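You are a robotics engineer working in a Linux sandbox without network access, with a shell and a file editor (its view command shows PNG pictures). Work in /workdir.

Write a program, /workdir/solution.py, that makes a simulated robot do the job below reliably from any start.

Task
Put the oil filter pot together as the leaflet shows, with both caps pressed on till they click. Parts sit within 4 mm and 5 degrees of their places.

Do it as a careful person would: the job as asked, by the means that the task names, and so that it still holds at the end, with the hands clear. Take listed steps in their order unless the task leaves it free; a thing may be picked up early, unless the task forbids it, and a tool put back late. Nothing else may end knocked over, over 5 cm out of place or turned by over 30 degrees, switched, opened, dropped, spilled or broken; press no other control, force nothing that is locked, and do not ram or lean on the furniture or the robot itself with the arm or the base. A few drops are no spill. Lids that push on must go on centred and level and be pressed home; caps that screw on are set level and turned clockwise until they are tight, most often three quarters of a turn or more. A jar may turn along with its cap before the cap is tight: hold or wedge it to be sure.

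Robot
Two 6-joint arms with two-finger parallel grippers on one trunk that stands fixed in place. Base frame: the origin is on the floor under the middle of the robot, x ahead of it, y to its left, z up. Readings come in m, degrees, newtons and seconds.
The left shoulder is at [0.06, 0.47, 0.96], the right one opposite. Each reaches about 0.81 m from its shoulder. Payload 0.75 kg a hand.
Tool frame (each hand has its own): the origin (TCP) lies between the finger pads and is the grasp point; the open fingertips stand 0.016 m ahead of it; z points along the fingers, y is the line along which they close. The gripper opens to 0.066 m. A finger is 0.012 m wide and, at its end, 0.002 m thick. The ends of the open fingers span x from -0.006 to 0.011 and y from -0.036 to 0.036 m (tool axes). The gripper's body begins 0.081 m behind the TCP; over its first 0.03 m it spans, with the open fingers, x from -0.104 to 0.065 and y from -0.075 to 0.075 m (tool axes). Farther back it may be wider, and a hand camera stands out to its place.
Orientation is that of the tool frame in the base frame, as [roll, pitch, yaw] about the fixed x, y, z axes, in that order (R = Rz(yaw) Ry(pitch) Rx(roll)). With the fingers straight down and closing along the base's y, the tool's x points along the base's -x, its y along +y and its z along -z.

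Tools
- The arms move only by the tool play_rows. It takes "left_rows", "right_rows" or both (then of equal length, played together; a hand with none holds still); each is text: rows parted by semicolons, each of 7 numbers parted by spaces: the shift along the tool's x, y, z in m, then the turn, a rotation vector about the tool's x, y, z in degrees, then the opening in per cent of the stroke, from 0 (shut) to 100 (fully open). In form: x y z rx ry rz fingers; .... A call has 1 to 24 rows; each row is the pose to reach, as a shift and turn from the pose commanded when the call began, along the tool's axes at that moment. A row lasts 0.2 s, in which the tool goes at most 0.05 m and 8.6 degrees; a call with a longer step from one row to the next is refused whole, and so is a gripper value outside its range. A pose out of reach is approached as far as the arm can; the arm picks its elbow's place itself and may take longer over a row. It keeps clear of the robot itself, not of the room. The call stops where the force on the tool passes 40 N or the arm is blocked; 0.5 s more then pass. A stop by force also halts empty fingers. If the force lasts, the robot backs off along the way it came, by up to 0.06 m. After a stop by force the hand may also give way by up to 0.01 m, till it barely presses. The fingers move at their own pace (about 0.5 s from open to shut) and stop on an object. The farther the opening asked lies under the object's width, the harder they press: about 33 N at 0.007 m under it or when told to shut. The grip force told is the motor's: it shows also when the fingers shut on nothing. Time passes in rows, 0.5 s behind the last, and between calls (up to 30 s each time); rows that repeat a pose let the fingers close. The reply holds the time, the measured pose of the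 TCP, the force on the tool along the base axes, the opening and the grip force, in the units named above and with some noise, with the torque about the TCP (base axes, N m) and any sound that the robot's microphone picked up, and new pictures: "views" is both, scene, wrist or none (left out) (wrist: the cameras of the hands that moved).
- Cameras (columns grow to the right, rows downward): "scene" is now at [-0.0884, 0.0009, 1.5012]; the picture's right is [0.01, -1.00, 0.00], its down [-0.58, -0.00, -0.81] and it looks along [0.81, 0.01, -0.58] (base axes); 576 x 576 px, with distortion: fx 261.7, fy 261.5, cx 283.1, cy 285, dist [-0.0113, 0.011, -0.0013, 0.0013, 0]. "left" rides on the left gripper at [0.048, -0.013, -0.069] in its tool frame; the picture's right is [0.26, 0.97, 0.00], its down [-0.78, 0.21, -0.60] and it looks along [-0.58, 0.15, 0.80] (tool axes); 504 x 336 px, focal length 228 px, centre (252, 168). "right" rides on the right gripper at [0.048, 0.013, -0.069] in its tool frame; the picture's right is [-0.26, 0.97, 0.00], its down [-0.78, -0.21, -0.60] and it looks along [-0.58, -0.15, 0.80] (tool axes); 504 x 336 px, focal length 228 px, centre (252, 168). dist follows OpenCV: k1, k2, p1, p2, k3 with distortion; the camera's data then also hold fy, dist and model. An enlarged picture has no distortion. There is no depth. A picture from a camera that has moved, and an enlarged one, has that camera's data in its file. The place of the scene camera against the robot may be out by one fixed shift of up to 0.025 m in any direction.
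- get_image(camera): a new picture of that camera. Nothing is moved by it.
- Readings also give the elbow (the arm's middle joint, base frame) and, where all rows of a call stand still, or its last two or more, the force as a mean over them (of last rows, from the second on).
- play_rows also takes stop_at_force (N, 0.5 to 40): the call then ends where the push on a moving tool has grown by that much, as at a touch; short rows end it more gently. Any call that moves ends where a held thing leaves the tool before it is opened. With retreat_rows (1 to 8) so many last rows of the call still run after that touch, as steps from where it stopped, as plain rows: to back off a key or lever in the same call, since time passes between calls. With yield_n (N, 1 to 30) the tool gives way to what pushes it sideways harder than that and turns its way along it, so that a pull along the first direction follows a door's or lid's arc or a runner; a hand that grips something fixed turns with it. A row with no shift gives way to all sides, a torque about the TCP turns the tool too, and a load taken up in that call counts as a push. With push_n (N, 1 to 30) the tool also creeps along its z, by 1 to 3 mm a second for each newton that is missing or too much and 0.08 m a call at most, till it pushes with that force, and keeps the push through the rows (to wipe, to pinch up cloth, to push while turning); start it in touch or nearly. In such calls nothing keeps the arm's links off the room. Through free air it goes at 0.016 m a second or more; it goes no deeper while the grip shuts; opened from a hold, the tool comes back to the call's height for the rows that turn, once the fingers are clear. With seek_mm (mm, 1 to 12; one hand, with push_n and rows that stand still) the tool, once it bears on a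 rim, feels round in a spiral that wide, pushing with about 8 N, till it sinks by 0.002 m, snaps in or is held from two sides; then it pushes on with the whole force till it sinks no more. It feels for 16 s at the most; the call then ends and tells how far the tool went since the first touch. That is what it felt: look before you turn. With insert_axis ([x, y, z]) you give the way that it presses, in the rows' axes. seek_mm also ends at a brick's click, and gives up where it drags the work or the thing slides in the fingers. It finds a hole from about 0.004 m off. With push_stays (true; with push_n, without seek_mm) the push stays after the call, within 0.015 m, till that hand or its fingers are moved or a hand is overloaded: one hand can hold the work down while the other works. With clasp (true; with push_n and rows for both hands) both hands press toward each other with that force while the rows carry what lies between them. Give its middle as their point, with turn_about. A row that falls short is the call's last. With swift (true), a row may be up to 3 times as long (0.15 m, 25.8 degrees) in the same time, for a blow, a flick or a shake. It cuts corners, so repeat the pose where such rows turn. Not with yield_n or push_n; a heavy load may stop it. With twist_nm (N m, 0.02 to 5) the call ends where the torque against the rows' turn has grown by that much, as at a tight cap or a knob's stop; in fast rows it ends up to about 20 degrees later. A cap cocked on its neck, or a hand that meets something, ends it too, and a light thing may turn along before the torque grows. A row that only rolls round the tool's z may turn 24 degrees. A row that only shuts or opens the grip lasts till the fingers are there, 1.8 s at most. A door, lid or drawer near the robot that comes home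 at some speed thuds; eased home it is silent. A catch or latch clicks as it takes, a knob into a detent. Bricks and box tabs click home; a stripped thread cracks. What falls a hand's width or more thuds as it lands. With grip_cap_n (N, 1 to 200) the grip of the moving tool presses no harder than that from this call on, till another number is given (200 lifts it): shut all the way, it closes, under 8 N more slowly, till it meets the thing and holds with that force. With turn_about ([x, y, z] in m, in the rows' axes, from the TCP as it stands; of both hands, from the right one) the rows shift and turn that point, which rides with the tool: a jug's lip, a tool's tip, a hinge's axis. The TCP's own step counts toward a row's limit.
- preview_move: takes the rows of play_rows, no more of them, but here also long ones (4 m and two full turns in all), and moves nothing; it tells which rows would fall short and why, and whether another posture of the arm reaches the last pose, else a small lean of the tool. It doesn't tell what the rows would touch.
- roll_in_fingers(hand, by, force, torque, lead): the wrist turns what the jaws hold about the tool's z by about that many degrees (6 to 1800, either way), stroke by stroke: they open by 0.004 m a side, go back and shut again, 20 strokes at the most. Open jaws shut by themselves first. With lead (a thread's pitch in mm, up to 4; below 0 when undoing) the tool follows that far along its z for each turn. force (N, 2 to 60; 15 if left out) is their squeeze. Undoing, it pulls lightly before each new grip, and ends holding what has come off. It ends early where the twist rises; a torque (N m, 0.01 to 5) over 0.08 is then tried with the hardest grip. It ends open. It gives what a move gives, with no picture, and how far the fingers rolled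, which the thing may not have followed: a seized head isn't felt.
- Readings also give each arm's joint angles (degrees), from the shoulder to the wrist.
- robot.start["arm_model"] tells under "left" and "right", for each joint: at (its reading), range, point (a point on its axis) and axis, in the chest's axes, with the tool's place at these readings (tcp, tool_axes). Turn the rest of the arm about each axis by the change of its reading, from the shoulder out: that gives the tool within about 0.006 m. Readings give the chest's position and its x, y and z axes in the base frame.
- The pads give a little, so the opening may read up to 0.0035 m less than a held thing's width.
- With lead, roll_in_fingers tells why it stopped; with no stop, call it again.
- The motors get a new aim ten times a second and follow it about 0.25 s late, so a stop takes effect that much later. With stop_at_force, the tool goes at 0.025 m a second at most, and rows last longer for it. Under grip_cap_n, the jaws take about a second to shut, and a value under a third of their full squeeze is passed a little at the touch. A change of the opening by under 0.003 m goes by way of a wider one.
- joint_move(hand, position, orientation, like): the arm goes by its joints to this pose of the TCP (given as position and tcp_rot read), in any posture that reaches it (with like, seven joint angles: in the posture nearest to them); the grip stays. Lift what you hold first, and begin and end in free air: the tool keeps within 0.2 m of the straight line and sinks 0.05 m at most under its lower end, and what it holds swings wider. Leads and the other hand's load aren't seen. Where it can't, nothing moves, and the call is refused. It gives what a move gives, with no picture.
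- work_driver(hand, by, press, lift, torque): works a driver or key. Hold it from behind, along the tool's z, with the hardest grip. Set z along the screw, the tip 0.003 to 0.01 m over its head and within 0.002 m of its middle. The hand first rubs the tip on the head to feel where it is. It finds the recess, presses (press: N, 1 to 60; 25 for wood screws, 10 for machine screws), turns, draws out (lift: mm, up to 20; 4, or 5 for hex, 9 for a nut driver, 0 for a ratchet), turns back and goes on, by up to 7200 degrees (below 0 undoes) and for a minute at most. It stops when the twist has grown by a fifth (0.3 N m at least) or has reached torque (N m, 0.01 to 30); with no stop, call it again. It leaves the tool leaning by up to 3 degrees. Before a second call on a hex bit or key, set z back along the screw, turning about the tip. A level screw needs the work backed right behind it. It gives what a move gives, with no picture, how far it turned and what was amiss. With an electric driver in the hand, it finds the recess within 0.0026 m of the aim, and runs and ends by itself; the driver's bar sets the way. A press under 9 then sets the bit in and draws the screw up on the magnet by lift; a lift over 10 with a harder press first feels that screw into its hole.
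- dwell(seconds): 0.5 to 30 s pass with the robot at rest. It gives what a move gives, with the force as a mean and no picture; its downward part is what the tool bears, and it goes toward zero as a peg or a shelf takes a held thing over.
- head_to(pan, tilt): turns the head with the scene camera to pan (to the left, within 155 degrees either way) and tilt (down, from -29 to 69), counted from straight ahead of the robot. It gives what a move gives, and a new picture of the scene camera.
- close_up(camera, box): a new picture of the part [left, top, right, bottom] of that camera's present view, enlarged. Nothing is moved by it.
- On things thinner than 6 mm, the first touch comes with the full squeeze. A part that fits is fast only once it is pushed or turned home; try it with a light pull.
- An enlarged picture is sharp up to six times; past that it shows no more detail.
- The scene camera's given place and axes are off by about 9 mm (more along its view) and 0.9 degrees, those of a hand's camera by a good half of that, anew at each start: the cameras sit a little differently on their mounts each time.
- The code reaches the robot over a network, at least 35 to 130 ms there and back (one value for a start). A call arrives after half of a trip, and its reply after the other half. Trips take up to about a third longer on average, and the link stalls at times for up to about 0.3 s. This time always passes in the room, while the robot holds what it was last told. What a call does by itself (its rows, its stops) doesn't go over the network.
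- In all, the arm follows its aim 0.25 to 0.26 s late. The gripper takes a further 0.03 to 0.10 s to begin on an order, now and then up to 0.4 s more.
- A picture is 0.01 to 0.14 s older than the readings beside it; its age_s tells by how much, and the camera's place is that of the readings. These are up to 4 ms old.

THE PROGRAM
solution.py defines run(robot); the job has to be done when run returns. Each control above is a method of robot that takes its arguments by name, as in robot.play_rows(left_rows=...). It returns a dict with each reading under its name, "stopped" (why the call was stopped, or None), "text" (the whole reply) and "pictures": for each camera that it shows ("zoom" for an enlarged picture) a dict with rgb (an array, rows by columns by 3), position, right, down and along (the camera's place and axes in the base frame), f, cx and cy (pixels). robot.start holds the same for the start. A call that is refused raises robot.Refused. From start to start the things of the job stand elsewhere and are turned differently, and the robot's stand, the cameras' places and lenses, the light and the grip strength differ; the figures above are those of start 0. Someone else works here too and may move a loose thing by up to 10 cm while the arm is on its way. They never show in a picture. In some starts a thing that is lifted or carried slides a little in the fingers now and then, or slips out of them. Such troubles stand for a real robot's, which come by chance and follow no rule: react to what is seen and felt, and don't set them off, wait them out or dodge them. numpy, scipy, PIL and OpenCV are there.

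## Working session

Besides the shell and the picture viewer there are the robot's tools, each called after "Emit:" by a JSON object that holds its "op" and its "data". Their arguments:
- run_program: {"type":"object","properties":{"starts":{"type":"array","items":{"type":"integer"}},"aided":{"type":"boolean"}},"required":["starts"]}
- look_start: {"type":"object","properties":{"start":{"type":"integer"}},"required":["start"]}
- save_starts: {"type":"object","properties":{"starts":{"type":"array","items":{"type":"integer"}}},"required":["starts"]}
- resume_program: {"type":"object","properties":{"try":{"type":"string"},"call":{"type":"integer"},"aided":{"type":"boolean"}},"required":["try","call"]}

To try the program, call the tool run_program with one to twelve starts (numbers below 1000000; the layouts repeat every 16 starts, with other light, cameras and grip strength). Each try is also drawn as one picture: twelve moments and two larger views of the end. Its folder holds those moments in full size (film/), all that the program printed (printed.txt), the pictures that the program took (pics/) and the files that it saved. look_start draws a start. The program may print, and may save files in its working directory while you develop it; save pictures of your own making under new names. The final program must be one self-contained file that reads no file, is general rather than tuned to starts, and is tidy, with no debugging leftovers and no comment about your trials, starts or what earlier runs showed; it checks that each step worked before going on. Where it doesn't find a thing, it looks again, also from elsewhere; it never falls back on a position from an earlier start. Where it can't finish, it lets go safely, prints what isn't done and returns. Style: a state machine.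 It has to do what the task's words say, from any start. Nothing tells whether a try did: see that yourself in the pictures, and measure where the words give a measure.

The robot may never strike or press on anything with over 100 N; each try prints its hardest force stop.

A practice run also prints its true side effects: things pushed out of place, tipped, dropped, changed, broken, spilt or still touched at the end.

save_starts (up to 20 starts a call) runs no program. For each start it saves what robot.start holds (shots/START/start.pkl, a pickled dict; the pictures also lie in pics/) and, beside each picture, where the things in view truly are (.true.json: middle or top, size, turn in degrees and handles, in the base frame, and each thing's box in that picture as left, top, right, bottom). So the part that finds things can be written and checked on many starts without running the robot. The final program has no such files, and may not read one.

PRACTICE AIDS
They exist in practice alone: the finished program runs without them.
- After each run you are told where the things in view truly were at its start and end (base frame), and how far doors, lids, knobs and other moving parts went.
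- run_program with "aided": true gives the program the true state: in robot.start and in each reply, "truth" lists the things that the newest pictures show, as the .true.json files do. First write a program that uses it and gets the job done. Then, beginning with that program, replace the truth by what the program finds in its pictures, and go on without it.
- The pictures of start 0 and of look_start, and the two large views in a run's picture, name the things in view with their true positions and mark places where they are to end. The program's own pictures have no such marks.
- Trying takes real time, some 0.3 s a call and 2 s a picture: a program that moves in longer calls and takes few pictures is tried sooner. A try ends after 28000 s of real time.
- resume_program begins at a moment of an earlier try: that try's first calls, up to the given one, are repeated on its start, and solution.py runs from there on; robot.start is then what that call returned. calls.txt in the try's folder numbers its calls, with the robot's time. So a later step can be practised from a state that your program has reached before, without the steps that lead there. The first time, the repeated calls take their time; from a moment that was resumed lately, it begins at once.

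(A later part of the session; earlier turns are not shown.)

```bash
cd /workdir && wc -l src/*.py && cat src/10_geometry.py src/20_shapes.py src/25_leaflet.py
```

```text
   147 src/10_geometry.py
   193 src/20_shapes.py
    39 src/25_leaflet.py
   197 src/30_vision.py
   209 src/40_arm.py
    60 src/45_hand.py
   178 src/50_finding.py
   264 src/55_scene.py
   108 src/60_routes.py
   322 src/70_plans.py
   518 src/80_job.py
  2235 total
from collections import Counter
from copy import copy
from dataclasses import dataclass
from enum import Enum, auto
from functools import lru_cache, reduce
from itertools import product

import cv2
import numpy as np
from scipy.optimize import least_squares
from scipy.spatial.transform import Rotation

MM = 0.001
UP = np.array([0.0, 0.0, 1.0])
COUNTER_Z, BOARD_Z = 0.914, 0.926


# ---------------------------------------------------------------- geometry

def unit(v):
    return v / np.linalg.norm(v, axis=-1, keepdims=True)


def turn(vector):
    """Rotation matrix of a rotation vector in degrees."""
    return Rotation.from_rotvec(np.array(vector, float), degrees=True).as_matrix()


def turn_vector(matrix):
    return Rotation.from_matrix(matrix).as_rotvec(degrees=True)


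def about_z(angle):
    c, s = np.cos(np.radians(angle)), np.sin(np.radians(angle))
    return np.array([[c, -s, 0], [s, c, 0], [0, 0, 1]])


def about_y(angle):
    c, s = np.cos(np.radians(angle)), np.sin(np.radians(angle))
    return np.array([[c, 0, s], [0, 1, 0], [-s, 0, c]])


def turn_onto(a, b):
    """The smallest rotation that takes direction a to direction b."""
    axis = np.cross(a, b)
    sine = np.linalg.norm(axis)
    return turn(axis / sine * np.degrees(np.arctan2(sine, a @ b))) if sine > 1e-9 else np.eye(3)


def angle_between(a, b):
    return np.degrees(np.arctan2(np.linalg.norm(np.cross(a, b)), a @ b))


def bearing(v):
    return np.degrees(np.arctan2(v[1], v[0]))


def heading(angle):
    return about_z(angle)[:, 0]


def wrap(angle):
    return (angle + 180) % 360 - 180


def frame(position=(0, 0, 0), rotation=None):
    pose = np.eye(4)
    pose[:3, 3] = position
    if rotation is not None:
        pose[:3, :3] = rotation
    return pose


def inverse(pose):
    return frame(-pose[:3, :3].T @ pose[:3, 3], pose[:3, :3].T)


def apply(pose, points):
    return np.asarray(points) @ pose[:3, :3].T + pose[:3, 3]


def apply_each(poses, points):
    return points @ poses[:, :3, :3].transpose(0, 2, 1) + poses[:, None, :3, 3]


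def into(pose, points):
    """Many points in a pose's frame, quickly and in single precision."""
    back = inverse(pose).astype(np.float32)
    return (back[:3, :3] @ points.T + back[:3, 3:]).T


def shifted(poses, shift):
    poses = np.array(poses)
    poses[..., :3, 3] += shift
    return poses


def raised(pose, height):
    return shifted(pose, UP * height)


def blend(a, b, share):
    """The pose that lies the given share of the way from a to b."""
    rotation = turn(share * turn_vector(b[:3, :3] @ a[:3, :3].T)) @ a[:3, :3]
    return frame(a[:3, 3] + share * (b[:3, 3] - a[:3, 3]), rotation)


def separation(a, b):
    """Distance and angle between two poses."""
    return np.linalg.norm(a[:3, 3] - b[:3, 3]), np.linalg.norm(turn_vector(a[:3, :3] @ b[:3, :3].T))


def span(limit, step):
    count = int(round(limit / step))
    return np.arange(-count, count + 1) * step


def lattice(*axes):
    return np.stack(np.meshgrid(*axes, indexing='ij'), -1).reshape(-1, len(axes))


def sample_line(a, b, count):
    """Points along a line, with its direction at each."""
    a, b = np.asarray(a, float), np.asarray(b, float)
    return a + (np.arange(count)[:, None] + 0.5) / count * (b - a), np.tile(unit(b - a), (count, 1))


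def join(pieces):
    return tuple(np.concatenate(column) for column in zip(*pieces))


def circle(radius, height, count):
    angles = np.linspace(0, 2 * np.pi, count, endpoint=False)
    return np.column_stack([radius * np.cos(angles), radius * np.sin(angles), np.full(count, height)])


def box_distance(points, box):
    """At least how far points lie outside a box, which is given by its bounds along each axis."""
    return reduce(np.maximum, [np.abs(points[..., k] - float(a + b) / 2) - float(b - a) / 2 for k, (a, b) in enumerate(box)])


def level_distance(a, b):
    return np.linalg.norm(a[:2, 3] - b[:2, 3])


def tilt_of(pose):
    return angle_between(pose[:3, 2], UP)


# ---------------------------------------------------------------- shapes of the parts and of the hands

# Distances beyond this one all count the same.
FAR = 0.04


class Body:
    """A solid that lies within a ball round its middle. Points are given in its own frame."""

    middle, ball = np.zeros(3), 0.0

    def distance(self, points):
        raise NotImplementedError

    def blocks(self, points, eyes, slack, step=1.2 * MM):
        """Which points the body hides from an eye, or each from its own."""
        lengths = np.linalg.norm(eyes - points, axis=1)
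        rays, to_middle = (eyes - points) / lengths[:, None], self.middle - points
        nearest = (to_middle * rays).sum(1)
        near = ((to_middle ** 2).sum(1) - nearest ** 2 < self.ball ** 2) & (nearest > -self.ball)
        steps = np.clip(nearest[near, None] + span(self.ball, step), 0, lengths[near, None])
        blocked = np.zeros(len(points), bool)
        blocked[near] = (self.distance(points[near, None] + steps[..., None] * rays[near, None]) < slack).any(1)
        return blocked


class Shape(Body):
    """A turned body, given in mm from the middle of its foot.

    profile is its section as (radius, height), rims are its circular edges, walls its upright cylinder faces as
    (radius, bottom, top), tubes what sticks out of it in its x-z plane as (from, to, radius), and ripple
    the depth of the flutes round it.
    """

    CELL, BORDER = 0.5 * MM, 0.06

    def __init__(self, profile, rims, walls=(), tubes=(), ripple=0):
        profile, self.ripple = np.array(profile) * MM, ripple * MM
        self.radius, self.height = profile.max(0)
        self.foot_radius = profile[profile[:, 1] == 0, 0].max()
        self.rims = np.array(rims) * MM
        self.tubes = [(np.array(a) * MM, np.array(b) * MM, r * MM) for a, b, r in tubes]
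        self.sides = [(UP * low * MM, UP * high * MM, r * MM) for r, low, high in walls] + self.tubes
        self.extent = max([self.radius] + [np.hypot(*b[:2]) + r for _, b, r in self.tubes])
        self.middle, self.ball = UP * self.height / 2, np.hypot(self.extent, self.height / 2)
        self.skin = np.vstack([circle(r, z, int(r / 0.002) + 6) for r, z in profile if r > 0.7 * self.radius]
                              + [sample_line(a, b, 6)[0] for a, b, _ in self.tubes])
        cells = (np.array([self.height + 2 * self.BORDER, self.radius + self.BORDER]) / self.CELL).astype(int)
        solid = np.zeros(cells, np.uint8)
        cv2.fillPoly(solid, [np.rint((profile + [0, self.BORDER]) / self.CELL).astype(np.int32)], 1)
        outside, inside = (cv2.distanceTransform(m, cv2.DIST_L2, 5) for m in (1 - solid, solid))
        self.depths = (outside - np.maximum(inside - 1, 0)) * self.CELL

    def distance(self, points):
        """Signed distance from the surface."""
        (rows, columns), x, y, z = self.depths.shape, points[..., 0], points[..., 1], points[..., 2]
        row = np.clip((z + self.BORDER) / self.CELL + 0.5, 0, rows - 1).astype(np.int32)
        column = np.minimum(np.sqrt(x * x + y * y) / self.CELL + 0.5, columns - 1).astype(np.int32)
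        distance = self.depths.take(row * columns + column)
        if self.tubes:
            near = (np.abs(y) < FAR) & (np.abs(x) < self.extent + FAR) & (z < self.height + FAR)
            x, y, z, least = x[near], y[near], z[near], distance[near]
            for (x0, _, z0), (x1, _, z1), radius in ((a.tolist(), b.tolist(), r) for a, b, r in self.tubes):
                share = np.clip(((x - x0) * (x1 - x0) + (z - z0) * (z1 - z0)) / ((x1 - x0) ** 2 + (z1 - z0) ** 2), 0, 1)
                away = np.sqrt((x - x0 - share * (x1 - x0)) ** 2 + y * y + (z - z0 - share * (z1 - z0)) ** 2)
                least = np.minimum(least, away - radius)
            distance[near] = least
        return distance

    def edges(self, eye, spacing):
        """Points on the rims and on the outlines of the round faces as seen from an eye, with their directions."""
        pieces = []
        for radius, height in self.rims:
            angles = np.linspace(0, 2 * np.pi, int(np.clip(2 * np.pi * radius / spacing, 12, 100)), endpoint=False)
            c, s = np.cos(angles), np.sin(angles)
            pieces.append((np.column_stack([radius * c, radius * s, height + 0 * c]), np.column_stack([-s, c, 0 * c])))
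        points, tangents = join(pieces + side_lines(self.sides, eye, spacing))
        free = ~self.blocks(points, eye, -0.4 * MM)
        return points[free], tangents[free]


def side_lines(cylinders, eye, spacing):
    """Points and directions along the straight outlines of cylinders, as seen from an eye."""
    pieces = [(np.zeros((0, 3)), np.zeros((0, 3)))]
    for a, b, radius in cylinders:
        axis = unit(b - a)
        toward = eye - a - (eye - a) @ axis * axis
        cosine = radius / np.linalg.norm(toward)
        count = int(min(np.linalg.norm(np.cross(b - a, unit(eye - a))) / spacing, 15))
        for side in (1, -1) if cosine < 0.9 and count else ():
            out = radius * (cosine * unit(toward) + side * np.sqrt(1 - cosine ** 2) * np.cross(axis, unit(toward)))
            pieces.append(sample_line(a + out, b + out, count))
    return pieces


def ring(height, ripple=0):
    radius = 27 - ripple / 2
    return Shape([(7.5, 0), (27, 0), (27, height), (7.5, height)], [(radius, height), (radius, 0), (7.5, height)],
                 [(radius, 0, height)], ripple=ripple)


def cap(radius, height):
    return Shape([(0, 0), (radius, 0), (radius, height), (0, height)], [(radius - 0.2, height - 0.2), (radius, 0)],
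                 [(radius, 0, height)])


SPOUT_OUT, SPOUT_TOP = 105.5, 117
POT_BODY = ([(0, 0), (62, 0), (65.5, 3), (65.5, 124.5), (62.2, 124.5), (62.2, 3), (0, 3)],
            [(62.8, 124.5), (66.5, 123), (65, 2.5)], [(65.5, 6, 118)])
SHAPES = {
    'pot': Shape(*POT_BODY, [((66, 0, 22), (SPOUT_OUT, 0, 55), 7), ((SPOUT_OUT, 0, 55), (SPOUT_OUT, 0, SPOUT_TOP - 6), 7),
                             ((-66, 0, 30), (-104, 0, 35), 6.6), ((-108.5, 0, 40), (-108.5, 0, 93), 6.6),
                             ((-66, 0, 101), (-102, 0, 101), 6.6)]),
    'bowl': Shape([(0, 0), (53, 0), (60.5, 34), (60.5, 69), (69, 69), (69, 72), (58.1, 72), (58.1, 34), (51, 4), (6, 4),
                   (6, 46), (4, 52.3), (0, 52.3)], [(69, 72), (58.1, 72), (51, 4), (4, 52.3), (53, 0)], [(6, 8, 42)]),
    'support disc': ring(9),
    'felt ring': ring(10),
    'cartridge': ring(18, 0.85),
    'clamp cap': cap(17, 14),
    'strainer': Shape([(0, 0), (53, 0), (56.5, 13.5), (69, 13.5), (69, 16.5), (53.8, 16.5), (51, 2), (6.7, 2), (6.7, 30),
                       (0, 30)], [(69, 16.5), (53.8, 16.5), (10.9, 2)], [(6.7, 5, 27)]),
    'lid': Shape([(0, 0), (52, 0), (52, 7.1), (69, 7.1), (69, 10.2), (53.8, 10.2), (32.7, 28.5), (8, 28.5), (8, 38),
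                  (14.7, 38), (14.7, 51), (0, 51)], [(69, 10.2), (53.8, 10.2), (14.3, 49.5)], [(14.7, 39, 49)]),
    'spout cap': cap(11.5, 18),
    'spout': Shape([(0, 0), (7, 0), (7, SPOUT_TOP - 3), (5.75, SPOUT_TOP), (0, SPOUT_TOP)],
                   [(5.75, SPOUT_TOP), (4.52, SPOUT_TOP)], [(6.9, 85, SPOUT_TOP - 4)], ripple=0.2),
}
# The shapes without what depends on their turn.
BODIES = {**SHAPES, 'pot': Shape(*POT_BODY)}
# The room that a part may take up once it has been moved.
ROAMING = {name: cap(shape.extent / MM + 100, shape.height / MM) for name, shape in SHAPES.items()}

# A finger's sections in the tool frame: z, least and most x, and how far its two faces lie outside the opening.
FINGER = np.array([(16, -2, 8, 0, 2.5), (-20, -14, 15.5, 3, 16), (-36, -19, 19, 4, 24), (-46, -25, 27, 6, 27),
                   (-56, -28, 26, 7, 27), (-81, -20, 12, 8, 28)]) * MM
# The boxes of the hand's body: rail, camera, housing and wrist.
HAND_BOXES = np.array([[(-30, 35), (-75, 75), (-112, -81)], [(36, 65), (-27, 27), (-88, -58)],
                       [(-104, -45), (-25, 25), (-145, -81)], [(-40, 40), (-40, 40), (-230, -112)]]) * MM
FOREARM_SHAPE = cap(42, 300)
PINCH_X, TIP_Z = 2.8 * MM, 16 * MM


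class HandShape(Body):
    """A hand with its fingers some way apart. skin holds points on its surface, and padding their margins."""

    middle, ball = np.array([0, 0, -0.1]), 0.145

    def __init__(self, gap):
        self.gap = gap
        depths = np.arange(TIP_Z, FINGER[-1, 0], -0.005)
        x0, x1, t0, t1 = self.section(depths)
        fingers = np.vstack([np.column_stack([x, side * (gap / 2 + t), depths]) for side in (1, -1)
                             for x, t in ((x0, t0), (x0, t1), (x1, t0), (x1, t1), ((x0 + x1) / 2, t1))])
        grids = [lattice(*[np.linspace(a, b, int((b - a) / 0.018) + 2) for a, b in box]) for box in HAND_BOXES]
        body = np.vstack([grid[box_distance(grid, box) > -1e-6] for grid, box in zip(grids, HAND_BOXES)])
        self.skin, self.padding = np.vstack([fingers, body]), np.r_[np.zeros(len(fingers)), np.full(len(body), 4 * MM)]

    @staticmethod
    def section(depths):
        return [np.interp(-depths, -FINGER[:, 0], column) for column in FINGER.T[1:]]

    def distance(self, points):
        x, out, z = points[..., 0], np.abs(points[..., 1]) - self.gap / 2, points[..., 2]
        x0, x1, t0, t1 = self.section(z)
        fingers = reduce(np.maximum, [x0 - x, x - x1, t0 - out, out - t1, z - TIP_Z, FINGER[-1, 0] - z])
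        return reduce(np.minimum, [fingers] + [box_distance(points, box) for box in HAND_BOXES])


@lru_cache(maxsize=None)
def hand_shape(millimetres):
    return HandShape(millimetres * MM)


def finger_pieces(gap):
    """The fingers as convex bodies, each given by its corners."""
    pieces = []
    for side in (1, -1):
        sections = [lattice((x0, x1), side * (gap / 2 + np.array([t0, t1])), [z]) for z, x0, x1, t0, t1 in FINGER]
        pieces += [np.vstack(pair) for pair in zip(sections, sections[1:])]
    return pieces


def finger_outline(gap):
    """The straight edges by which the hand's camera sees the fingertips."""
    pieces = []
    for side in (1, -1):
        near, far, inner, corner, outer = np.array(
            [(7.7, 0, 16), (-2, 0, 16), (-14.8, 3.6, -20), (7.7, 2.3, 16), (15.3, 17.6, -20)]) * MM + [0, gap / 2, 0]
        flip = np.array([1, side, 1])
        pieces += [sample_line(a * flip, b * flip, n) for a, b, n in ((near, far, 8), (far, inner, 20), (corner, outer, 20))]
    return join(pieces)


# ---------------------------------------------------------------- the leaflet: what goes where, in which order

@dataclass(frozen=True)
class Seat:
    """The part that takes another, and how much play that one has on it. Heights are those of its foot above the pot's
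    foot, in mm: when it is home, when it first could touch, and the highest from which it may slide home by itself."""
    host: str
    play: float
    home: float
    entry: float
    release: float = None
    out: float = 0


SEATS = {
    'bowl': Seat('pot', 8, 55.5, 124.5),
    'support disc': Seat('bowl', 3.5, 59.5, 107.8, 100),
    'felt ring': Seat('bowl', 3.5, 68.5, 107.8, 100),
    'cartridge': Seat('bowl', 3.5, 78.5, 107.8, 100),
    'clamp cap': Seat('bowl', 3.2, 97, 107.8),
    'strainer': Seat('bowl', 5, 114, 127.5),
    'lid': Seat('strainer', 1.8, 123.4, 130.5),
    'spout cap': Seat('spout', 2, 102, SPOUT_TOP, out=SPOUT_OUT),
}
LARGE = ('pot', 'bowl', 'strainer', 'lid')
SMALL = ('support disc', 'felt ring', 'cartridge', 'clamp cap', 'spout cap')
CAPS = ('clamp cap', 'spout cap')
# How far above its entry a part is brought in, in mm.
HEADROOM = 20


def home_height(name):
    return SEATS[name].home if name in SEATS else 0


def seat_pose(pot, name, height=None):
    return pot @ frame(np.array([SEATS[name].out, 0, SEATS[name].home if height is None else height]) * MM)
```

```bash
cd /workdir && cat src/30_vision.py src/50_finding.py
```

```text
# ---------------------------------------------------------------- pictures

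def camera_pose(picture):
    u, _, vt = np.linalg.svd(np.column_stack([picture['right'], picture['down'], picture['along']]))
    return frame(picture['position'], u @ vt)


class Lens:
    """A pinhole camera at some pose, with a mask of what its own fingers hide."""

    def __init__(self, focal, centre, size, pose):
        self.focal, self.centre, self.size, self.pose = focal, np.array(centre), np.array(size), pose
        self.hidden = np.zeros(self.size[::-1], np.uint8)

    @property
    def eye(self):
        return self.pose[:3, 3]

    def local(self, points):
        return (points - self.eye) @ self.pose[:3, :3]

    def project(self, points):
        p = self.local(points)
        return self.centre + self.focal * p[..., :2] / np.maximum(p[..., 2:], 1e-3)

    def pixel_size(self, point):
        return max(self.local(point)[2], 0.03) / self.focal

    def frames(self, pixels, border=3):
        return ((pixels > border) & (pixels < self.size - 1 - border)).all(-1)

    def index(self, pixels):
        pixels = np.clip(np.rint(pixels), 0, self.size - 1).astype(np.int32)
        return pixels[..., 1], pixels[..., 0]

    def shows(self, pixels):
        return self.frames(pixels) & (self.hidden[self.index(pixels)] == 0)

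    def hide(self, corners, margin=3):
        """Mask the convex body with these corners."""
        corners = corners[self.local(corners)[:, 2] > 0.004]
        if len(corners) > 2:
            hull = cv2.convexHull(np.clip(self.project(corners), -20000, 20000).astype(np.int32))
            cv2.fillConvexPoly(self.hidden, hull, 1)
            cv2.polylines(self.hidden, [hull], True, 1, 2 * margin + 1)


class View(Lens):
    """A hand's picture, with its colour gradients."""

    BINS = 12

    def __init__(self, picture, pose, hand, joints):
        self.rgb, self.hand, self.joints = picture['rgb'], hand, joints
        super().__init__(picture['f'], (picture['cx'] - 0.5, picture['cy'] - 0.5), self.rgb.shape[1::-1], pose)
        tone = cv2.GaussianBlur(np.sqrt(self.rgb.astype(np.float32) / 255 + 0.02), (0, 0), 1.1)
        self.gx = cv2.Sobel(tone, cv2.CV_32F, 1, 0, scale=1 / 8)
        self.gy = cv2.Sobel(tone, cv2.CV_32F, 0, 1, scale=1 / 8)
        self.grain = max(0.002, float(np.percentile(np.sqrt((self.gx ** 2 + self.gy ** 2).sum(2))[::3, ::3], 35)))
        self.bystanders = []
        self._maps = {}

    @property
    def tool(self):
        return self.pose @ inverse(self.hand.mount)

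    def coarse(self, point, pixel):
        """The view with no finer pixels than this at a point."""
        share = self.pixel_size(point) / max(pixel, 1e-9)
        if share > 0.9:
            return self
        rgb = cv2.resize(self.rgb, None, fx=share, fy=share, interpolation=cv2.INTER_AREA)
        cx, cy = (self.centre + 0.5) * share
        view = View(dict(rgb=rgb, f=self.focal * share, cx=cx, cy=cy), self.pose, self.hand, self.joints)
        view.hidden = cv2.resize(self.hidden, rgb.shape[1::-1], interpolation=cv2.INTER_NEAREST)
        view.bystanders = self.bystanders
        return view

    def normals(self, points, tangents):
        pixels = self.project(points)
        along = unit(self.project(points + 1e-4 * tangents) - pixels + 1e-12)
        return pixels, np.stack([along[..., 1], -along[..., 0]], -1)

    def colours(self, points):
        pixels = self.project(points)
        return self.rgb[self.index(pixels[self.shows(pixels)])].astype(float)

    def strength(self, slope):
        """How surely a gradient of this size is an edge, from 0 to 1."""
        excess = np.maximum(slope - 2 * self.grain, 0)
        return excess / (excess + 2 * self.grain)

    def edge_maps(self, slack):
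        """For each direction, a map of the edges that lie within some pixels."""
        if slack not in self._maps:
            xx, yy, xy = (self.gx ** 2).sum(2), (self.gy ** 2).sum(2), (self.gx * self.gy).sum(2)
            direction, slope = 0.5 * np.arctan2(2 * xy, xx - yy), np.sqrt(xx + yy)
            u, v = np.meshgrid(*(np.arange(n, dtype=np.float32) for n in self.size))
            du, dv = np.cos(direction), np.sin(direction)
            crest = np.ones(slope.shape, bool)
            for side in (1, -1):
                crest &= slope >= cv2.remap(slope, u + side * du, v + side * dv, cv2.INTER_LINEAR)
            sure = self.strength(slope) * crest * (self.hidden == 0)
            sure[:2] = sure[-2:] = sure[:, :2] = sure[:, -2:] = 0
            maps = []
            for k in range(self.BINS):
                agree = np.clip((np.cos(2 * (direction - k * np.pi / self.BINS)) - 0.7) / 0.2, 0, 1)
                near = cv2.dilate((sure * agree).astype(np.float32), np.ones((2 * slack + 1,) * 2, np.uint8))
                near = cv2.GaussianBlur(near, (0, 0), 0.4 + 0.4 * slack)
                maps.append(near - 0.7 * cv2.blur(near, (8 * slack + 9,) * 2))
            self._maps[slack] = np.stack(maps)
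        return self._maps[slack]

    def edge_scores(self, points, tangents, shifts, slack):
        """How well an outline lies on edges after each of the shifts."""
        maps = self.edge_maps(slack)
        normals = self.normals(points + shifts.mean(0), tangents)[1]
        bins = np.rint(np.arctan2(normals[:, 1], normals[:, 0]) / np.pi * self.BINS).astype(int) % self.BINS
        offsets = (bins * maps[0].size).astype(np.int32)
        points, scores = self.local(points).astype(np.float32), []
        for chunk in np.array_split((shifts @ self.pose[:3, :3]).astype(np.float32), len(shifts) // 500 + 1):
            scale = np.float32(self.focal) / np.maximum(points[:, 2] + chunk[:, 2:], np.float32(1e-3))
            u, v = (np.clip((points[:, k] + chunk[:, k, None]) * scale + np.float32(self.centre[k] + 0.5),
                            0, float(self.size[k] - 1)).astype(np.int32) for k in (0, 1))
            scores.append(maps.take(offsets + v * int(self.size[0]) + u).mean(1))
        return np.concatenate(scores)

    def nearest_edges(self, pixels, normals, reach):
        """Offset along each normal to the likeliest edge, and how sure that edge is."""
        steps = span(reach, 0.5)
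        grid = (pixels[:, None] + steps[:, None] * normals[:, None]).astype(np.float32)
        gx, gy = (cv2.remap(g, grid[..., 0], grid[..., 1], cv2.INTER_CUBIC) for g in (self.gx, self.gy))
        nx, ny = normals[:, None, :1], normals[:, None, 1:]
        across = np.linalg.norm(gx * nx + gy * ny, axis=2)
        along = np.linalg.norm(gy * nx - gx * ny, axis=2)[:, 1:-1]
        before, middle, after = across[:, :-2], across[:, 1:-1], across[:, 2:]
        sure = self.strength(middle) * ((middle > before) & (middle >= after) & (middle > 2 * along))
        best = (np.arange(len(pixels)), (sure * np.exp(-2 * (steps[1:-1] / reach) ** 2)).argmax(1))
        bend = np.minimum(before[best] - 2 * middle[best] + after[best], -1e-9)
        return steps[1:-1][best[1]] + np.clip(0.25 * (before[best] - after[best]) / bend, -0.25, 0.25), sure[best]


@dataclass
class Fit:
    """A body's pose in a picture. support is the share of its visible outline that lies on edges, least that share in
    the weakest direction, and seen the share of the outline that is visible."""
    pose: np.ndarray
    support: float = 0.0
    seen: float = 0.0
    covariance: np.ndarray = None
    least: float = 0.0

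    @property
    def score(self):
        return self.support * np.sqrt(self.seen)


def fit_outline(view, outline, start, expected, spread, reaches):
    """Move a body until its outline lies on the picture's edges.

    outline(pose) gives the visible edge points and their directions in the body's frame, and the share of the
    whole outline that they make up. spread is how far the pose may lie from the expected one (m, degrees).
    """
    pose, stiffness = start.copy(), np.diag(1 / np.asarray(spread, float) ** 2)
    for reach in reaches:
        points, tangents, seen = outline(pose)
        if len(points) < 12:
            return Fit(pose)
        pixels, normals = view.normals(apply(pose, points), tangents @ pose[:3, :3].T)
        offsets, sure = view.nearest_edges(pixels, normals, reach)
        targets = pixels + offsets[:, None] * normals
        for _ in range(4):
            world = apply(pose, points)
            local = view.local(world)
            errors = ((view.project(world) - targets) * normals).sum(1)
            slant = -(normals * local[:, :2]).sum(1) / local[:, 2]
            pull = (np.column_stack([normals, slant]) * view.focal / local[:, 2:]) @ view.pose[:3, :3].T
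            jacobian = np.hstack([pull, np.radians(np.cross(world - pose[:3, 3], pull))])
            weights = sure / (1 + (errors / max(0.5, reach / 4)) ** 2) * min(1, 60 / len(points)) / 0.5 ** 2
            away = np.r_[pose[:3, 3] - expected[:3, 3], turn_vector(pose[:3, :3] @ expected[:3, :3].T)]
            covariance = np.linalg.inv(jacobian.T @ (weights[:, None] * jacobian) + stiffness)
            step = -covariance @ (jacobian.T @ (weights * errors) + stiffness @ away)
            pose = frame(pose[:3, 3] + step[:3], turn(step[3:]) @ pose[:3, :3])
    borne = np.minimum(1.6 * sure, 1) * np.exp(-(errors / 1.2) ** 2)
    facing = (normals @ circle(1, 0, 24)[:12, :2].T) ** 4 + 1e-3
    return Fit(pose, borne.mean(), seen, covariance, (borne @ facing / facing.sum(0)).min())


def peaks(places, scores, count, apart):
    """The best-scoring places, no two of them close together."""
    chosen, left = [], np.argsort(-scores)[:20000]
    while len(left) and len(chosen) < count:
        chosen.append(left[0])
        left = left[np.linalg.norm(places[left] - places[left[0]], axis=1) > apart]
    return chosen


# ---------------------------------------------------------------- finding things in pictures

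BOARD_HALF = np.array([0.1, 0.47])
WORK_AREA = np.array([(0.22, -0.56), (0.74, 0.72)])
SIGHT = 0.5
# A circle on each part, as radius and height in mm, that shows its colour.
PAINT = {'pot': (67.5, 85), 'bowl': (63.5, 72.5), 'strainer': (61.5, 17), 'lid': (61.5, 11), 'support disc': (21.5, 9.5),
         'felt ring': (18, 10.5), 'cartridge': (17, 18.5), 'clamp cap': (10, 14.5), 'spout cap': (6, 18.5)}


def unhidden(view, points, others):
    """Which points show in the view, given the (shape, pose) of the things that may stand before them."""
    free = view.shows(view.project(points))
    for shape, pose in others:
        back = inverse(pose)
        free[free] = ~shape.blocks(apply(back, points[free]), apply(back, view.eye), 1.5 * MM)
    return free


def visible_outline(view, shape, others=()):
    def outline(pose):
        points, tangents = shape.edges(apply(inverse(pose), view.eye), 4 * view.pixel_size(pose[:3, 3]))
        free = unhidden(view, apply(pose, points), others)
        return points[free], tangents[free], free.mean() if len(free) else 0.0
    return outline


def settle_on_edges(view, shape, start, expected, spread, others=(), reach=4):
    reaches = [r for r in (14, 10, 7, 5, 4, 3) if r <= reach] + [2, 2]
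    return fit_outline(view, visible_outline(view, shape, others), start, expected, spread, reaches)


def refine(view, shape, expected, error, tilt, others):
    """Fit a body that lies within some error (m) and tilt (degrees) of where it is expected."""
    view = view.coarse(expected[:3, 3], shape.ripple)
    points, tangents, _ = visible_outline(view, shape, others)(expected)
    if len(points) < 12:
        return Fit(expected)
    points, tangents = apply(expected, points), tangents @ expected[:3, :3].T
    middle = points.mean(0)
    pixel, axes = view.pixel_size(middle), turn_onto(UP, unit(middle - view.eye))
    slack = int(np.clip(round(error / pixel / 12), 1, 3))
    deep = 2 * slack * pixel * np.linalg.norm(middle - view.eye) / shape.radius
    across = span(error, 1.5 * slack * pixel)
    shifts = lattice(across, across, span(error, deep)) @ axes.T
    scores = view.edge_scores(points, tangents, shifts, slack) - 0.08 * (shifts ** 2).sum(1) / error ** 2
    fits = [settle_on_edges(view, shape, shifted(expected, shifts[i]), expected, [error] * 3 + [tilt, tilt, 1], others,
                            2 * slack + 3) for i in peaks(shifts @ axes[:, :2], scores, 2, 5 * slack * pixel)]
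    return max(fits, key=lambda fit: fit.support)


def pose_vector(pose):
    """Place and tilt of a turned body."""
    return np.r_[pose[:3, 3], np.degrees([-pose[1, 2], pose[0, 2]])]


def combine(expected, spreads, sightings):
    """The poses of some bodies in one arm's frame that agree best with the sightings of both hands' cameras.

    sightings holds (index of the body, its radius, the eye, the fit, whether that eye is the other arm's).
    """
    count, centre = len(expected), expected[0][:3, 3]
    information = np.diag(1 / np.r_[np.ravel(spreads), [0.008] * 3, [0.8] * 2] ** 2)
    pull = np.zeros(len(information))
    for index, radius, eye, fit, foreign in sightings:
        ray, lever = fit.pose[:3, 3] - eye, fit.pose[:3, 3] - centre
        noise = fit.covariance[:5, :5] + np.diag(np.array([0.25 * MM] * 3 + [0.3] * 2) ** 2)
        noise[:3, :3] += np.outer(ray, ray) * (0.2 * MM / radius) ** 2
        design = np.zeros((5, len(pull)))
        design[:, 5 * index:5 * index + 5] = np.eye(5)
        if foreign:
            design[:, -5:] = np.eye(5)
            design[:3, -2:] = np.radians(np.cross(np.eye(3)[:2], lever)).T
        weight = design.T @ np.linalg.inv(noise)
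        information += weight @ design
        pull += weight @ (pose_vector(fit.pose) - pose_vector(expected[index]))
    steps = np.linalg.solve(information, pull).reshape(-1, 5)[:count]
    return [frame(pose[:3, 3] + step[:3], turn([*step[3:], 0]) @ pose[:3, :3]) for pose, step in zip(expected, steps)]


def paint_of(view, name, pose, others=()):
    """Median colour of a part's face, and how speckled it is; None where it doesn't show."""
    local = circle(*np.array(PAINT[name]) * MM, 72)
    points = apply(pose, local[~SHAPES[name].blocks(local, apply(inverse(pose), view.eye), -0.4 * MM)])
    colours = view.colours(points[unhidden(view, points, others)])
    if len(colours) < 8:
        return None
    light = colours.sum(1)
    return np.median(colours, 0) + 1, np.percentile(np.abs(light[2:] - light[:-2]), 80) / (np.percentile(light, 80) + 30)


def sweep(view, shape, feet, rotation, slack):
    """Score a shape's outline at each of these places. Gives the places that are in sight, and their scores.

    The edges that run across the outline's length are scored apart, so that a straight line doesn't pass for it.
    """
    tops = feet + rotation[:, 2] * shape.height
    feet = feet[view.frames(view.project(tops), -10) & (np.linalg.norm(tops - view.eye, axis=1) < SIGHT)]
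    tiles = np.floor(feet[:, :2] / 0.07) @ [1000, 1]
    scores = np.zeros(len(feet))
    for tile in np.unique(tiles):
        middle = feet[tiles == tile].mean(0)
        points, tangents = shape.edges(rotation.T @ (view.eye - middle), 3 * view.pixel_size(middle))
        keep = np.linspace(0, len(points) - 1, min(len(points), 56)).astype(int)
        points, tangents = points[keep] @ rotation.T, tangents[keep] @ rotation.T
        normals = view.normals(points + middle, tangents)[1]
        order = np.argsort(np.abs(normals @ np.linalg.eigh(normals.T @ normals)[1][:, 1]))
        across, along = (view.edge_scores(points[group], tangents[group], feet[tiles == tile], slack)
                         for group in np.split(order, [len(order) // 3]))
        scores[tiles == tile] = (across + along + 2 * np.minimum(across, along)) / 4
    return feet, scores


def work_area(step, heights):
    return lattice(*[np.arange(low, high, step) for low, high in WORK_AREA.T], heights)


def is_red(colour):
    return colour[0] > 0.9 * (colour[1] + colour[2])


def rough_sightings(view, name):
    """Where a large part may stand in a view whose camera pose isn't calibrated yet."""
    shape = BODIES[name]
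    feet, scores = sweep(view, shape, work_area(0.006, BOARD_Z + span(0.036, 0.012)), np.eye(3), 2)
    found = []
    for i in peaks(feet[:, :2], scores, 4, 0.02):
        if scores[i] < 0.2:
            break
        fit = settle_on_edges(view, shape, frame(feet[i]), frame(feet[i]), [0.02] * 3 + [6, 6, 1], reach=7)
        paint = paint_of(view, name, fit.pose) if fit.support > 0.55 and fit.seen > 0.5 else None
        if paint and is_red(paint[0]) == (name in ('pot', 'lid')) and abs(fit.pose[2, 3] - BOARD_Z) < 0.04 \
                and angle_between(fit.pose[:3, 2], UP) < 11:
            found.append(Sighting(view, name, fit))
    return found


class Sighting:
    """A part as one picture shows it. It keeps its place before the camera when the arm is calibrated anew."""

    def __init__(self, view, name, fit):
        self.view, self.name, self.fit = view, name, fit
        self.before_camera = inverse(view.pose) @ fit.pose
        self.score = fit.score

    @property
    def pose(self):
        return self.view.pose @ self.before_camera


def calibrate(hands, stands):
    """Find the errors of the joint readings by which each part stands level on the board in all of its sightings.

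    stands holds a list of sightings for each part. Gives the parts' places.
    """
    arm_noise = np.diag(np.array([1.5 * MM] * 3 + [0.5] * 2) ** 2)
    whiten = {s: np.linalg.cholesky(np.linalg.inv(s.fit.covariance[:5, :5] + arm_noise)).T for g in stands for s in g}
    spread = np.tile([2.5] * 6 + [4 * MM] * 3, len(hands))

    def misfits(x):
        errors = dict(zip(hands, (x[:len(spread)] * spread).reshape(-1, 9)))
        rows = [x[:len(spread)]]
        for group, place in zip(stands, x[len(spread):].reshape(-1, 2)):
            for s in group:
                hand = s.view.hand
                pose = hand.true_pose(s.view.joints, errors[hand]) @ hand.mount @ s.before_camera
                off = whiten[s] @ (pose_vector(pose) - (*place, BOARD_Z, 0, 0))
                rows.append(off / (1 + off @ off / 12) ** 0.25)
        return np.concatenate(rows)

    start = np.r_[np.concatenate([hand.errors for hand in hands]) / spread,
                  np.ravel([group[0].pose[:2, 3] for group in stands])]
    x = least_squares(misfits, start, x_scale='jac', max_nfev=15).x
    for hand, errors in zip(hands, (x[:len(spread)] * spread).reshape(-1, 9)):
        hand.errors = errors
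    return [np.array([*place, BOARD_Z]) for place in x[len(spread):].reshape(-1, 2)]
```

```bash
cd /workdir && cat src/55_scene.py
```

```text
# ---------------------------------------------------------------- the scene

class Scene:
    """What is known of the board and of the parts, and the means to find it out.

    fitted lists the parts that are in place. The pose of a lost part only tells where it was last.
    """

    def __init__(self, hands):
        self.hands = hands
        self.poses, self.fitted, self.lost = {}, [], set()
        self.board, self.wood, self.surveyed = None, {}, []

    @property
    def pending(self):
        return [name for name in SEATS if name not in self.fitted]

    @property
    def crown(self):
        """The uppermost large part of the pot as it stands."""
        return [name for name in ['pot', *self.fitted] if name in LARGE][-1]

    def partner(self, hand):
        return next(other for other in self.hands if other is not hand)

    def place(self, name):
        return self.poses[name][:3, 3]

    @property
    def unsure(self):
        return self.lost.union(self.fitted if 'pot' in self.lost else ())

    def others(self, *names):
        return [((ROAMING if name in self.unsure else SHAPES)[name], pose)
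                for name, pose in self.poses.items() if name not in names]

    def sure_others(self, *names):
        return self.others(*names, *self.unsure)

    def before(self, view, *names):
        """What may stand before these parts in a view."""
        return self.sure_others(*names) + view.bystanders

    def put(self, name, pose):
        self.poses[name] = pose
        self.lost.discard(name)
        self.poses.update({part: seat_pose(self.poses['pot'], part) for part in self.fitted})

    def fit(self, name):
        self.fitted.append(name)
        self.put(name, seat_pose(self.poses['pot'], name))

    def supposing(self, name, pose):
        """A copy of the scene with one part elsewhere."""
        scene = copy(self)
        scene.poses, scene.fitted, scene.lost = dict(self.poses), list(self.fitted), set(self.lost)
        scene.put(name, pose)
        return scene

    # -- the first survey

    def find_large(self, views):
        """Find the large parts, and calibrate the arms on them."""
        rough = [s for view in views for name in LARGE for s in rough_sightings(view, name)]
        stands = {}
        while rough:
            def company(seed):
                near = [s for s in rough if s.name == seed.name and level_distance(s.pose, seed.pose) < 0.06]
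                return list({s.view: s for s in sorted(near, key=lambda s: s.score)}.values())[::-1]
            group = max(map(company, rough), key=lambda group: sum(s.score ** 3 for s in group))
            stands[group[0].name] = group
            rough = [s for s in rough if s.name not in stands and level_distance(s.pose, group[0].pose) > 0.1]
        for reach in (7, 4, None):
            stands = {name: group for name, group in stands.items() if group}
            if not stands:
                return
            places = calibrate(self.hands, list(stands.values()))
            self.poses = {name: frame(place) for name, place in zip(stands, places)}
            for view in views:
                view.pose = view.hand.true_pose(view.joints) @ view.hand.mount
            if reach:
                stands = {name: self.sightings(views, name, reach) for name in stands}

    def sightings(self, views, name, reach):
        found, pose = [], self.poses[name]
        others = [(BODIES[other], p) for other, p in self.poses.items() if other != name]
        for view in views:
            if np.linalg.norm(pose[:3, 3] - view.eye) < SIGHT + 0.05:
                fit = settle_on_edges(view, BODIES[name], pose, pose, [0.02] * 3 + [6, 6, 1], others, reach)
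                if fit.support > 0.55 and fit.seen > 0.45:
                    found.append(Sighting(view, name, fit))
        return found

    def find_spout(self, views, habit=0.0):
        """Turn the pot's model until spout and handle lie where the pictures show them, the one red and the other not.

        habit is what it counts for that the pot has kept its turn.
        """
        shape, angles = SHAPES['pot'], np.arange(0, 360, 2)
        spout, handle = (sample_line(a, b, 8)[0] for a, b, _ in shape.tubes[1::2])
        scores = habit * np.exp(-(wrap(angles - bearing(self.poses['pot'][:, 0])) / 12) ** 2)
        for view in views:
            others = self.before(view, 'pot') + [(BODIES['pot'], self.poses['pot'])]
            for k, angle in enumerate(angles if np.linalg.norm(self.place('pot') - view.eye) < SIGHT + 0.05 else ()):
                pose = frame(self.place('pot'), about_z(angle))
                points, tangents = join(side_lines(shape.tubes, apply(inverse(pose), view.eye), 0.006))
                points = apply(pose, np.vstack([spout, handle, points]))
                free = unhidden(view, points, others)
                wrong = is_red(view.rgb[view.index(view.project(points[:16]))].T.astype(float)) != (np.arange(16) < 8)
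                scores[k] -= 0.03 * np.sum(wrong & free[:16])
                if free[16:].any():
                    scores[k] += free[16:].mean() * view.edge_scores(
                        points[16:][free[16:]], tangents[free[16:]] @ pose[:3, :3].T, np.zeros((1, 3)), 1)[0]
        note('spout', angles[scores.argmax()], scores.max().round(2), scores[np.abs(wrap(angles - angles[scores.argmax()])) > 20].max().round(2))
        self.put('pot', frame(self.place('pot'), about_z(angles[scores.argmax()])))

    def find_board(self, views):
        """Lay the board's rectangle where it is brighter inside than just outside, on both sides."""
        cell, best = 0.0025, -np.inf
        across, along = span(0.25, cell), span(0.75, 4 * cell)
        wide, long, strip = int(2 * BOARD_HALF[0] / cell), int(2 * BOARD_HALF[1] / 4 / cell), 6
        for yaw in span(3, 0.5):
            origin = frame((*self.place('pot')[:2], BOARD_Z), about_z(yaw))
            light = top_view(views, apply(origin, lattice(across, along, [0]))).reshape(len(across), -1)
            sides, ends = steps_in(light, strip), steps_in(light.T, 3).T
            sides = cv2.boxFilter(sides, -1, (long, 1), normalize=False)
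            ends = cv2.boxFilter(ends, -1, (1, wide), normalize=False) / 4
            near, far = np.roll(sides, wide // 2, 0), -np.roll(sides, -wide // 2, 0)
            scores = near + far + 2 * np.minimum(near, far) + 2 * (np.roll(ends, long // 2, 1) - np.roll(ends, -long // 2, 1))
            scores[np.abs(across) > 0.1] = scores[:, np.abs(along) > 0.2] = -np.inf
            if scores.max() > best:
                i, j = np.unravel_index(scores.argmax(), scores.shape)
                best, self.board = scores.max(), origin @ frame((across[i], along[j], 0))

    def learn_colours(self, views):
        """The board's colour in each camera is the measure for all others."""
        points = apply(self.board, lattice(span(0.085, 0.017), span(0.45, 0.015), [0]))
        for hand in self.hands:
            colours = [view.colours(points[unhidden(view, points, self.others())]) for view in views if view.hand is hand]
            self.wood[hand.side] = np.median(np.vstack(colours), 0) + 1

    def chances(self, name, spots):
        """How likely a lost part is at each spot: near where it was last, or where the first pictures didn't reach."""
        chances = 0.02 + 0.05 * (np.abs(apply(inverse(self.board), spots)[:, 0]) < 0.16)
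        if name in self.poses:
            away = np.linalg.norm((spots - self.place(name))[:, :2], axis=1)
            return chances + np.interp(away, (0.02, 0.05, 0.11, 0.15), (8, 1, 1, 0))
        for view in self.surveyed:
            chances[unhidden(view, spots, self.sure_others()) & (np.linalg.norm(spots - view.eye, axis=1) < SIGHT)] *= 0.5
        return chances

    # -- loose parts

    def resting_places(self, name, step, around=None, radius=None):
        """The ways a part can lie, as (rotation, feet): flat on board or counter, or aslant on the board's edge.

        A part that is fitted goes wherever the pot can.
        """
        shape, height = (BODIES['pot'], home_height(name) * MM) if name in self.fitted else (BODIES[name], 0)
        if around is None:
            feet = work_area(step, [BOARD_Z])
        else:
            feet = lattice(around[0] + span(radius, step), around[1] + span(radius, step), [BOARD_Z])
        out = (np.abs(apply(inverse(self.board), feet)[:, :2]) - BOARD_HALF).max(1)
        ways = [(np.eye(3), np.vstack([feet[out < 0.008],
                                       feet[out > shape.foot_radius - 0.01] - UP * (BOARD_Z - COUNTER_Z)]))]
        for side in (1, -1):
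            for tilt in (15, 20, 26, 33, 41) if name in SMALL else (6, 8, 11):
                angle = np.radians(tilt)
                out = (BOARD_Z - COUNTER_Z) / np.tan(angle) - shape.foot_radius * np.cos(angle)
                if -0.004 < out < shape.foot_radius:
                    feet = lattice(side * (BOARD_HALF[0] + out + span(0.009, step)), span(BOARD_HALF[1], step),
                                   [COUNTER_Z - BOARD_Z + shape.foot_radius * np.sin(angle)])
                    ways.append((self.board[:3, :3] @ about_y(side * tilt), apply(self.board, feet)))
        for rotation, feet in ways:
            feet = feet[apply(inverse(self.board), feet)[:, 0] > -0.145]
            if around is not None:
                feet = feet[np.linalg.norm(feet[:, :2] - around[:2], axis=1) < radius]
            for other, pose in self.sure_others(name):
                feet = feet[other.distance(apply(inverse(pose), feet + UP * 0.008)) > 0.5 * min(shape.radius, 0.03)]
            if len(feet):
                yield rotation, feet + rotation[:, 2] * height

    def recognise(self, view, name, around=None, radius=None):
        """The fits of a part in a view that have its outline and its colour, the best first."""
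        shape, others = BODIES[name], self.before(view, name)
        view = view if around is None else view.coarse(around, shape.ripple)
        pixel = 0.0015 if around is None else view.pixel_size(around)
        step = float(np.clip(5 * pixel, 0.001, 0.003))
        slack = int(np.clip(round(0.6 * step / pixel), 1, 4))
        poses, scores = [], []
        for rotation, feet in self.resting_places(name, step, around, radius):
            feet, score = sweep(view, shape, feet, rotation, slack)
            best = peaks(feet, score, 5, shape.radius / 2)
            poses += [frame(feet[i], rotation) for i in best]
            scores += list(score[best])
        fits = [settle_on_edges(view, shape, poses[i], poses[i], [0.004, 0.004, 0.002, 2.5, 2.5, 1], others, 2 * slack + 2)
                for i in peaks(np.reshape(poses, (-1, 4, 4))[:, :3, 3], np.array(scores), 5, 0.003)]
        return sorted((fit for fit in fits if self.accepts(view, name, fit)), key=lambda fit: -fit.score)

    def pinpoint(self, view, name, pose):
        """A part's pose in a view that shows closely where it is expected; None if it isn't there."""
        poses = [fit.pose for fit in self.recognise(view, name, pose[:3, 3], 0.02)[:1]] + [pose]
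        fits = [refine(view, BODIES[name], start, 0.005, 1.5, self.before(view, name)) for start in poses]
        fits = [fit for fit in fits if fit.support > 0.55 and self.accepts(view, name, fit)]
        if not fits:
            return None
        found = max(fits, key=lambda fit: fit.score).pose
        return frame(found[:3, 3], turn_onto(pose[:3, 2], found[:3, 2]) @ pose[:3, :3])

    def accepts(self, view, name, fit):
        return fit.support > 0.45 and fit.least > 0.2 and fit.seen > 0.4 and self.looks_like(view, name, fit.pose)

    def looks_like(self, view, name, pose):
        paint = paint_of(view, name, pose, self.before(view, name))
        if paint is None:
            return False
        if name in LARGE:
            return is_red(paint[0]) == (name in ('pot', 'lid'))
        (red, green, blue), speckle = paint[0] / self.wood[view.hand.side], paint[1]
        if speckle > 0.25:
            return name == 'support disc' and blue > red
        return {'felt ring': green > 0.85 and blue > red,
                'cartridge': green < 0.85 and blue > red,
                'clamp cap': red > 0.7 and blue < 0.75 * red and green > 0.45 * red,
                'spout cap': green < 0.9 and blue > 0.9 * red}.get(name, False)

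    def find_small(self, views, name):
        """Put a small part where the most views agree on it. It counts as lost unless they show it clearly."""
        fits, most = [], 0.0
        for view in views:
            fits.append(self.recognise(view, name))
            for fit in (fit for group in fits for fit in group):
                votes = 0.01 * fit.score + sum(
                    max([other.score ** 3 for other in group if level_distance(other.pose, fit.pose) < 0.012], default=0)
                    for group in fits)
                if votes > most:
                    best, most = fit, votes
            if most > 1:
                break
        if most > 0.1:
            self.poses[name] = best.pose
        if most < 0.35:
            self.lost.add(name)
        note('votes', name, len(fits), round(most, 2))


def top_view(views, points):
    """The mean logarithm of the brightness with which the views show these points; nan where none does."""
    total, count = np.zeros(len(points)), np.zeros(len(points))
    for view in views:
        pixels = view.project(points)
        shown = view.shows(pixels) & (np.linalg.norm(points - view.eye, axis=1) < SIGHT + 0.1)
        total[shown] += np.log(view.rgb[view.index(pixels[shown])][:, 1] + 20.0)
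        count += shown
    return np.where(count > 0, total / np.maximum(count, 1), np.nan)


def steps_in(light, strip):
    """How much brighter the strip after each row is than the strip before it."""
    rise = sum(np.roll(light, -k, 0) - np.roll(light, k, 0) for k in range(1, strip + 1)) / strip
    return np.clip(np.nan_to_num(rise), -0.6, 0.6)
```

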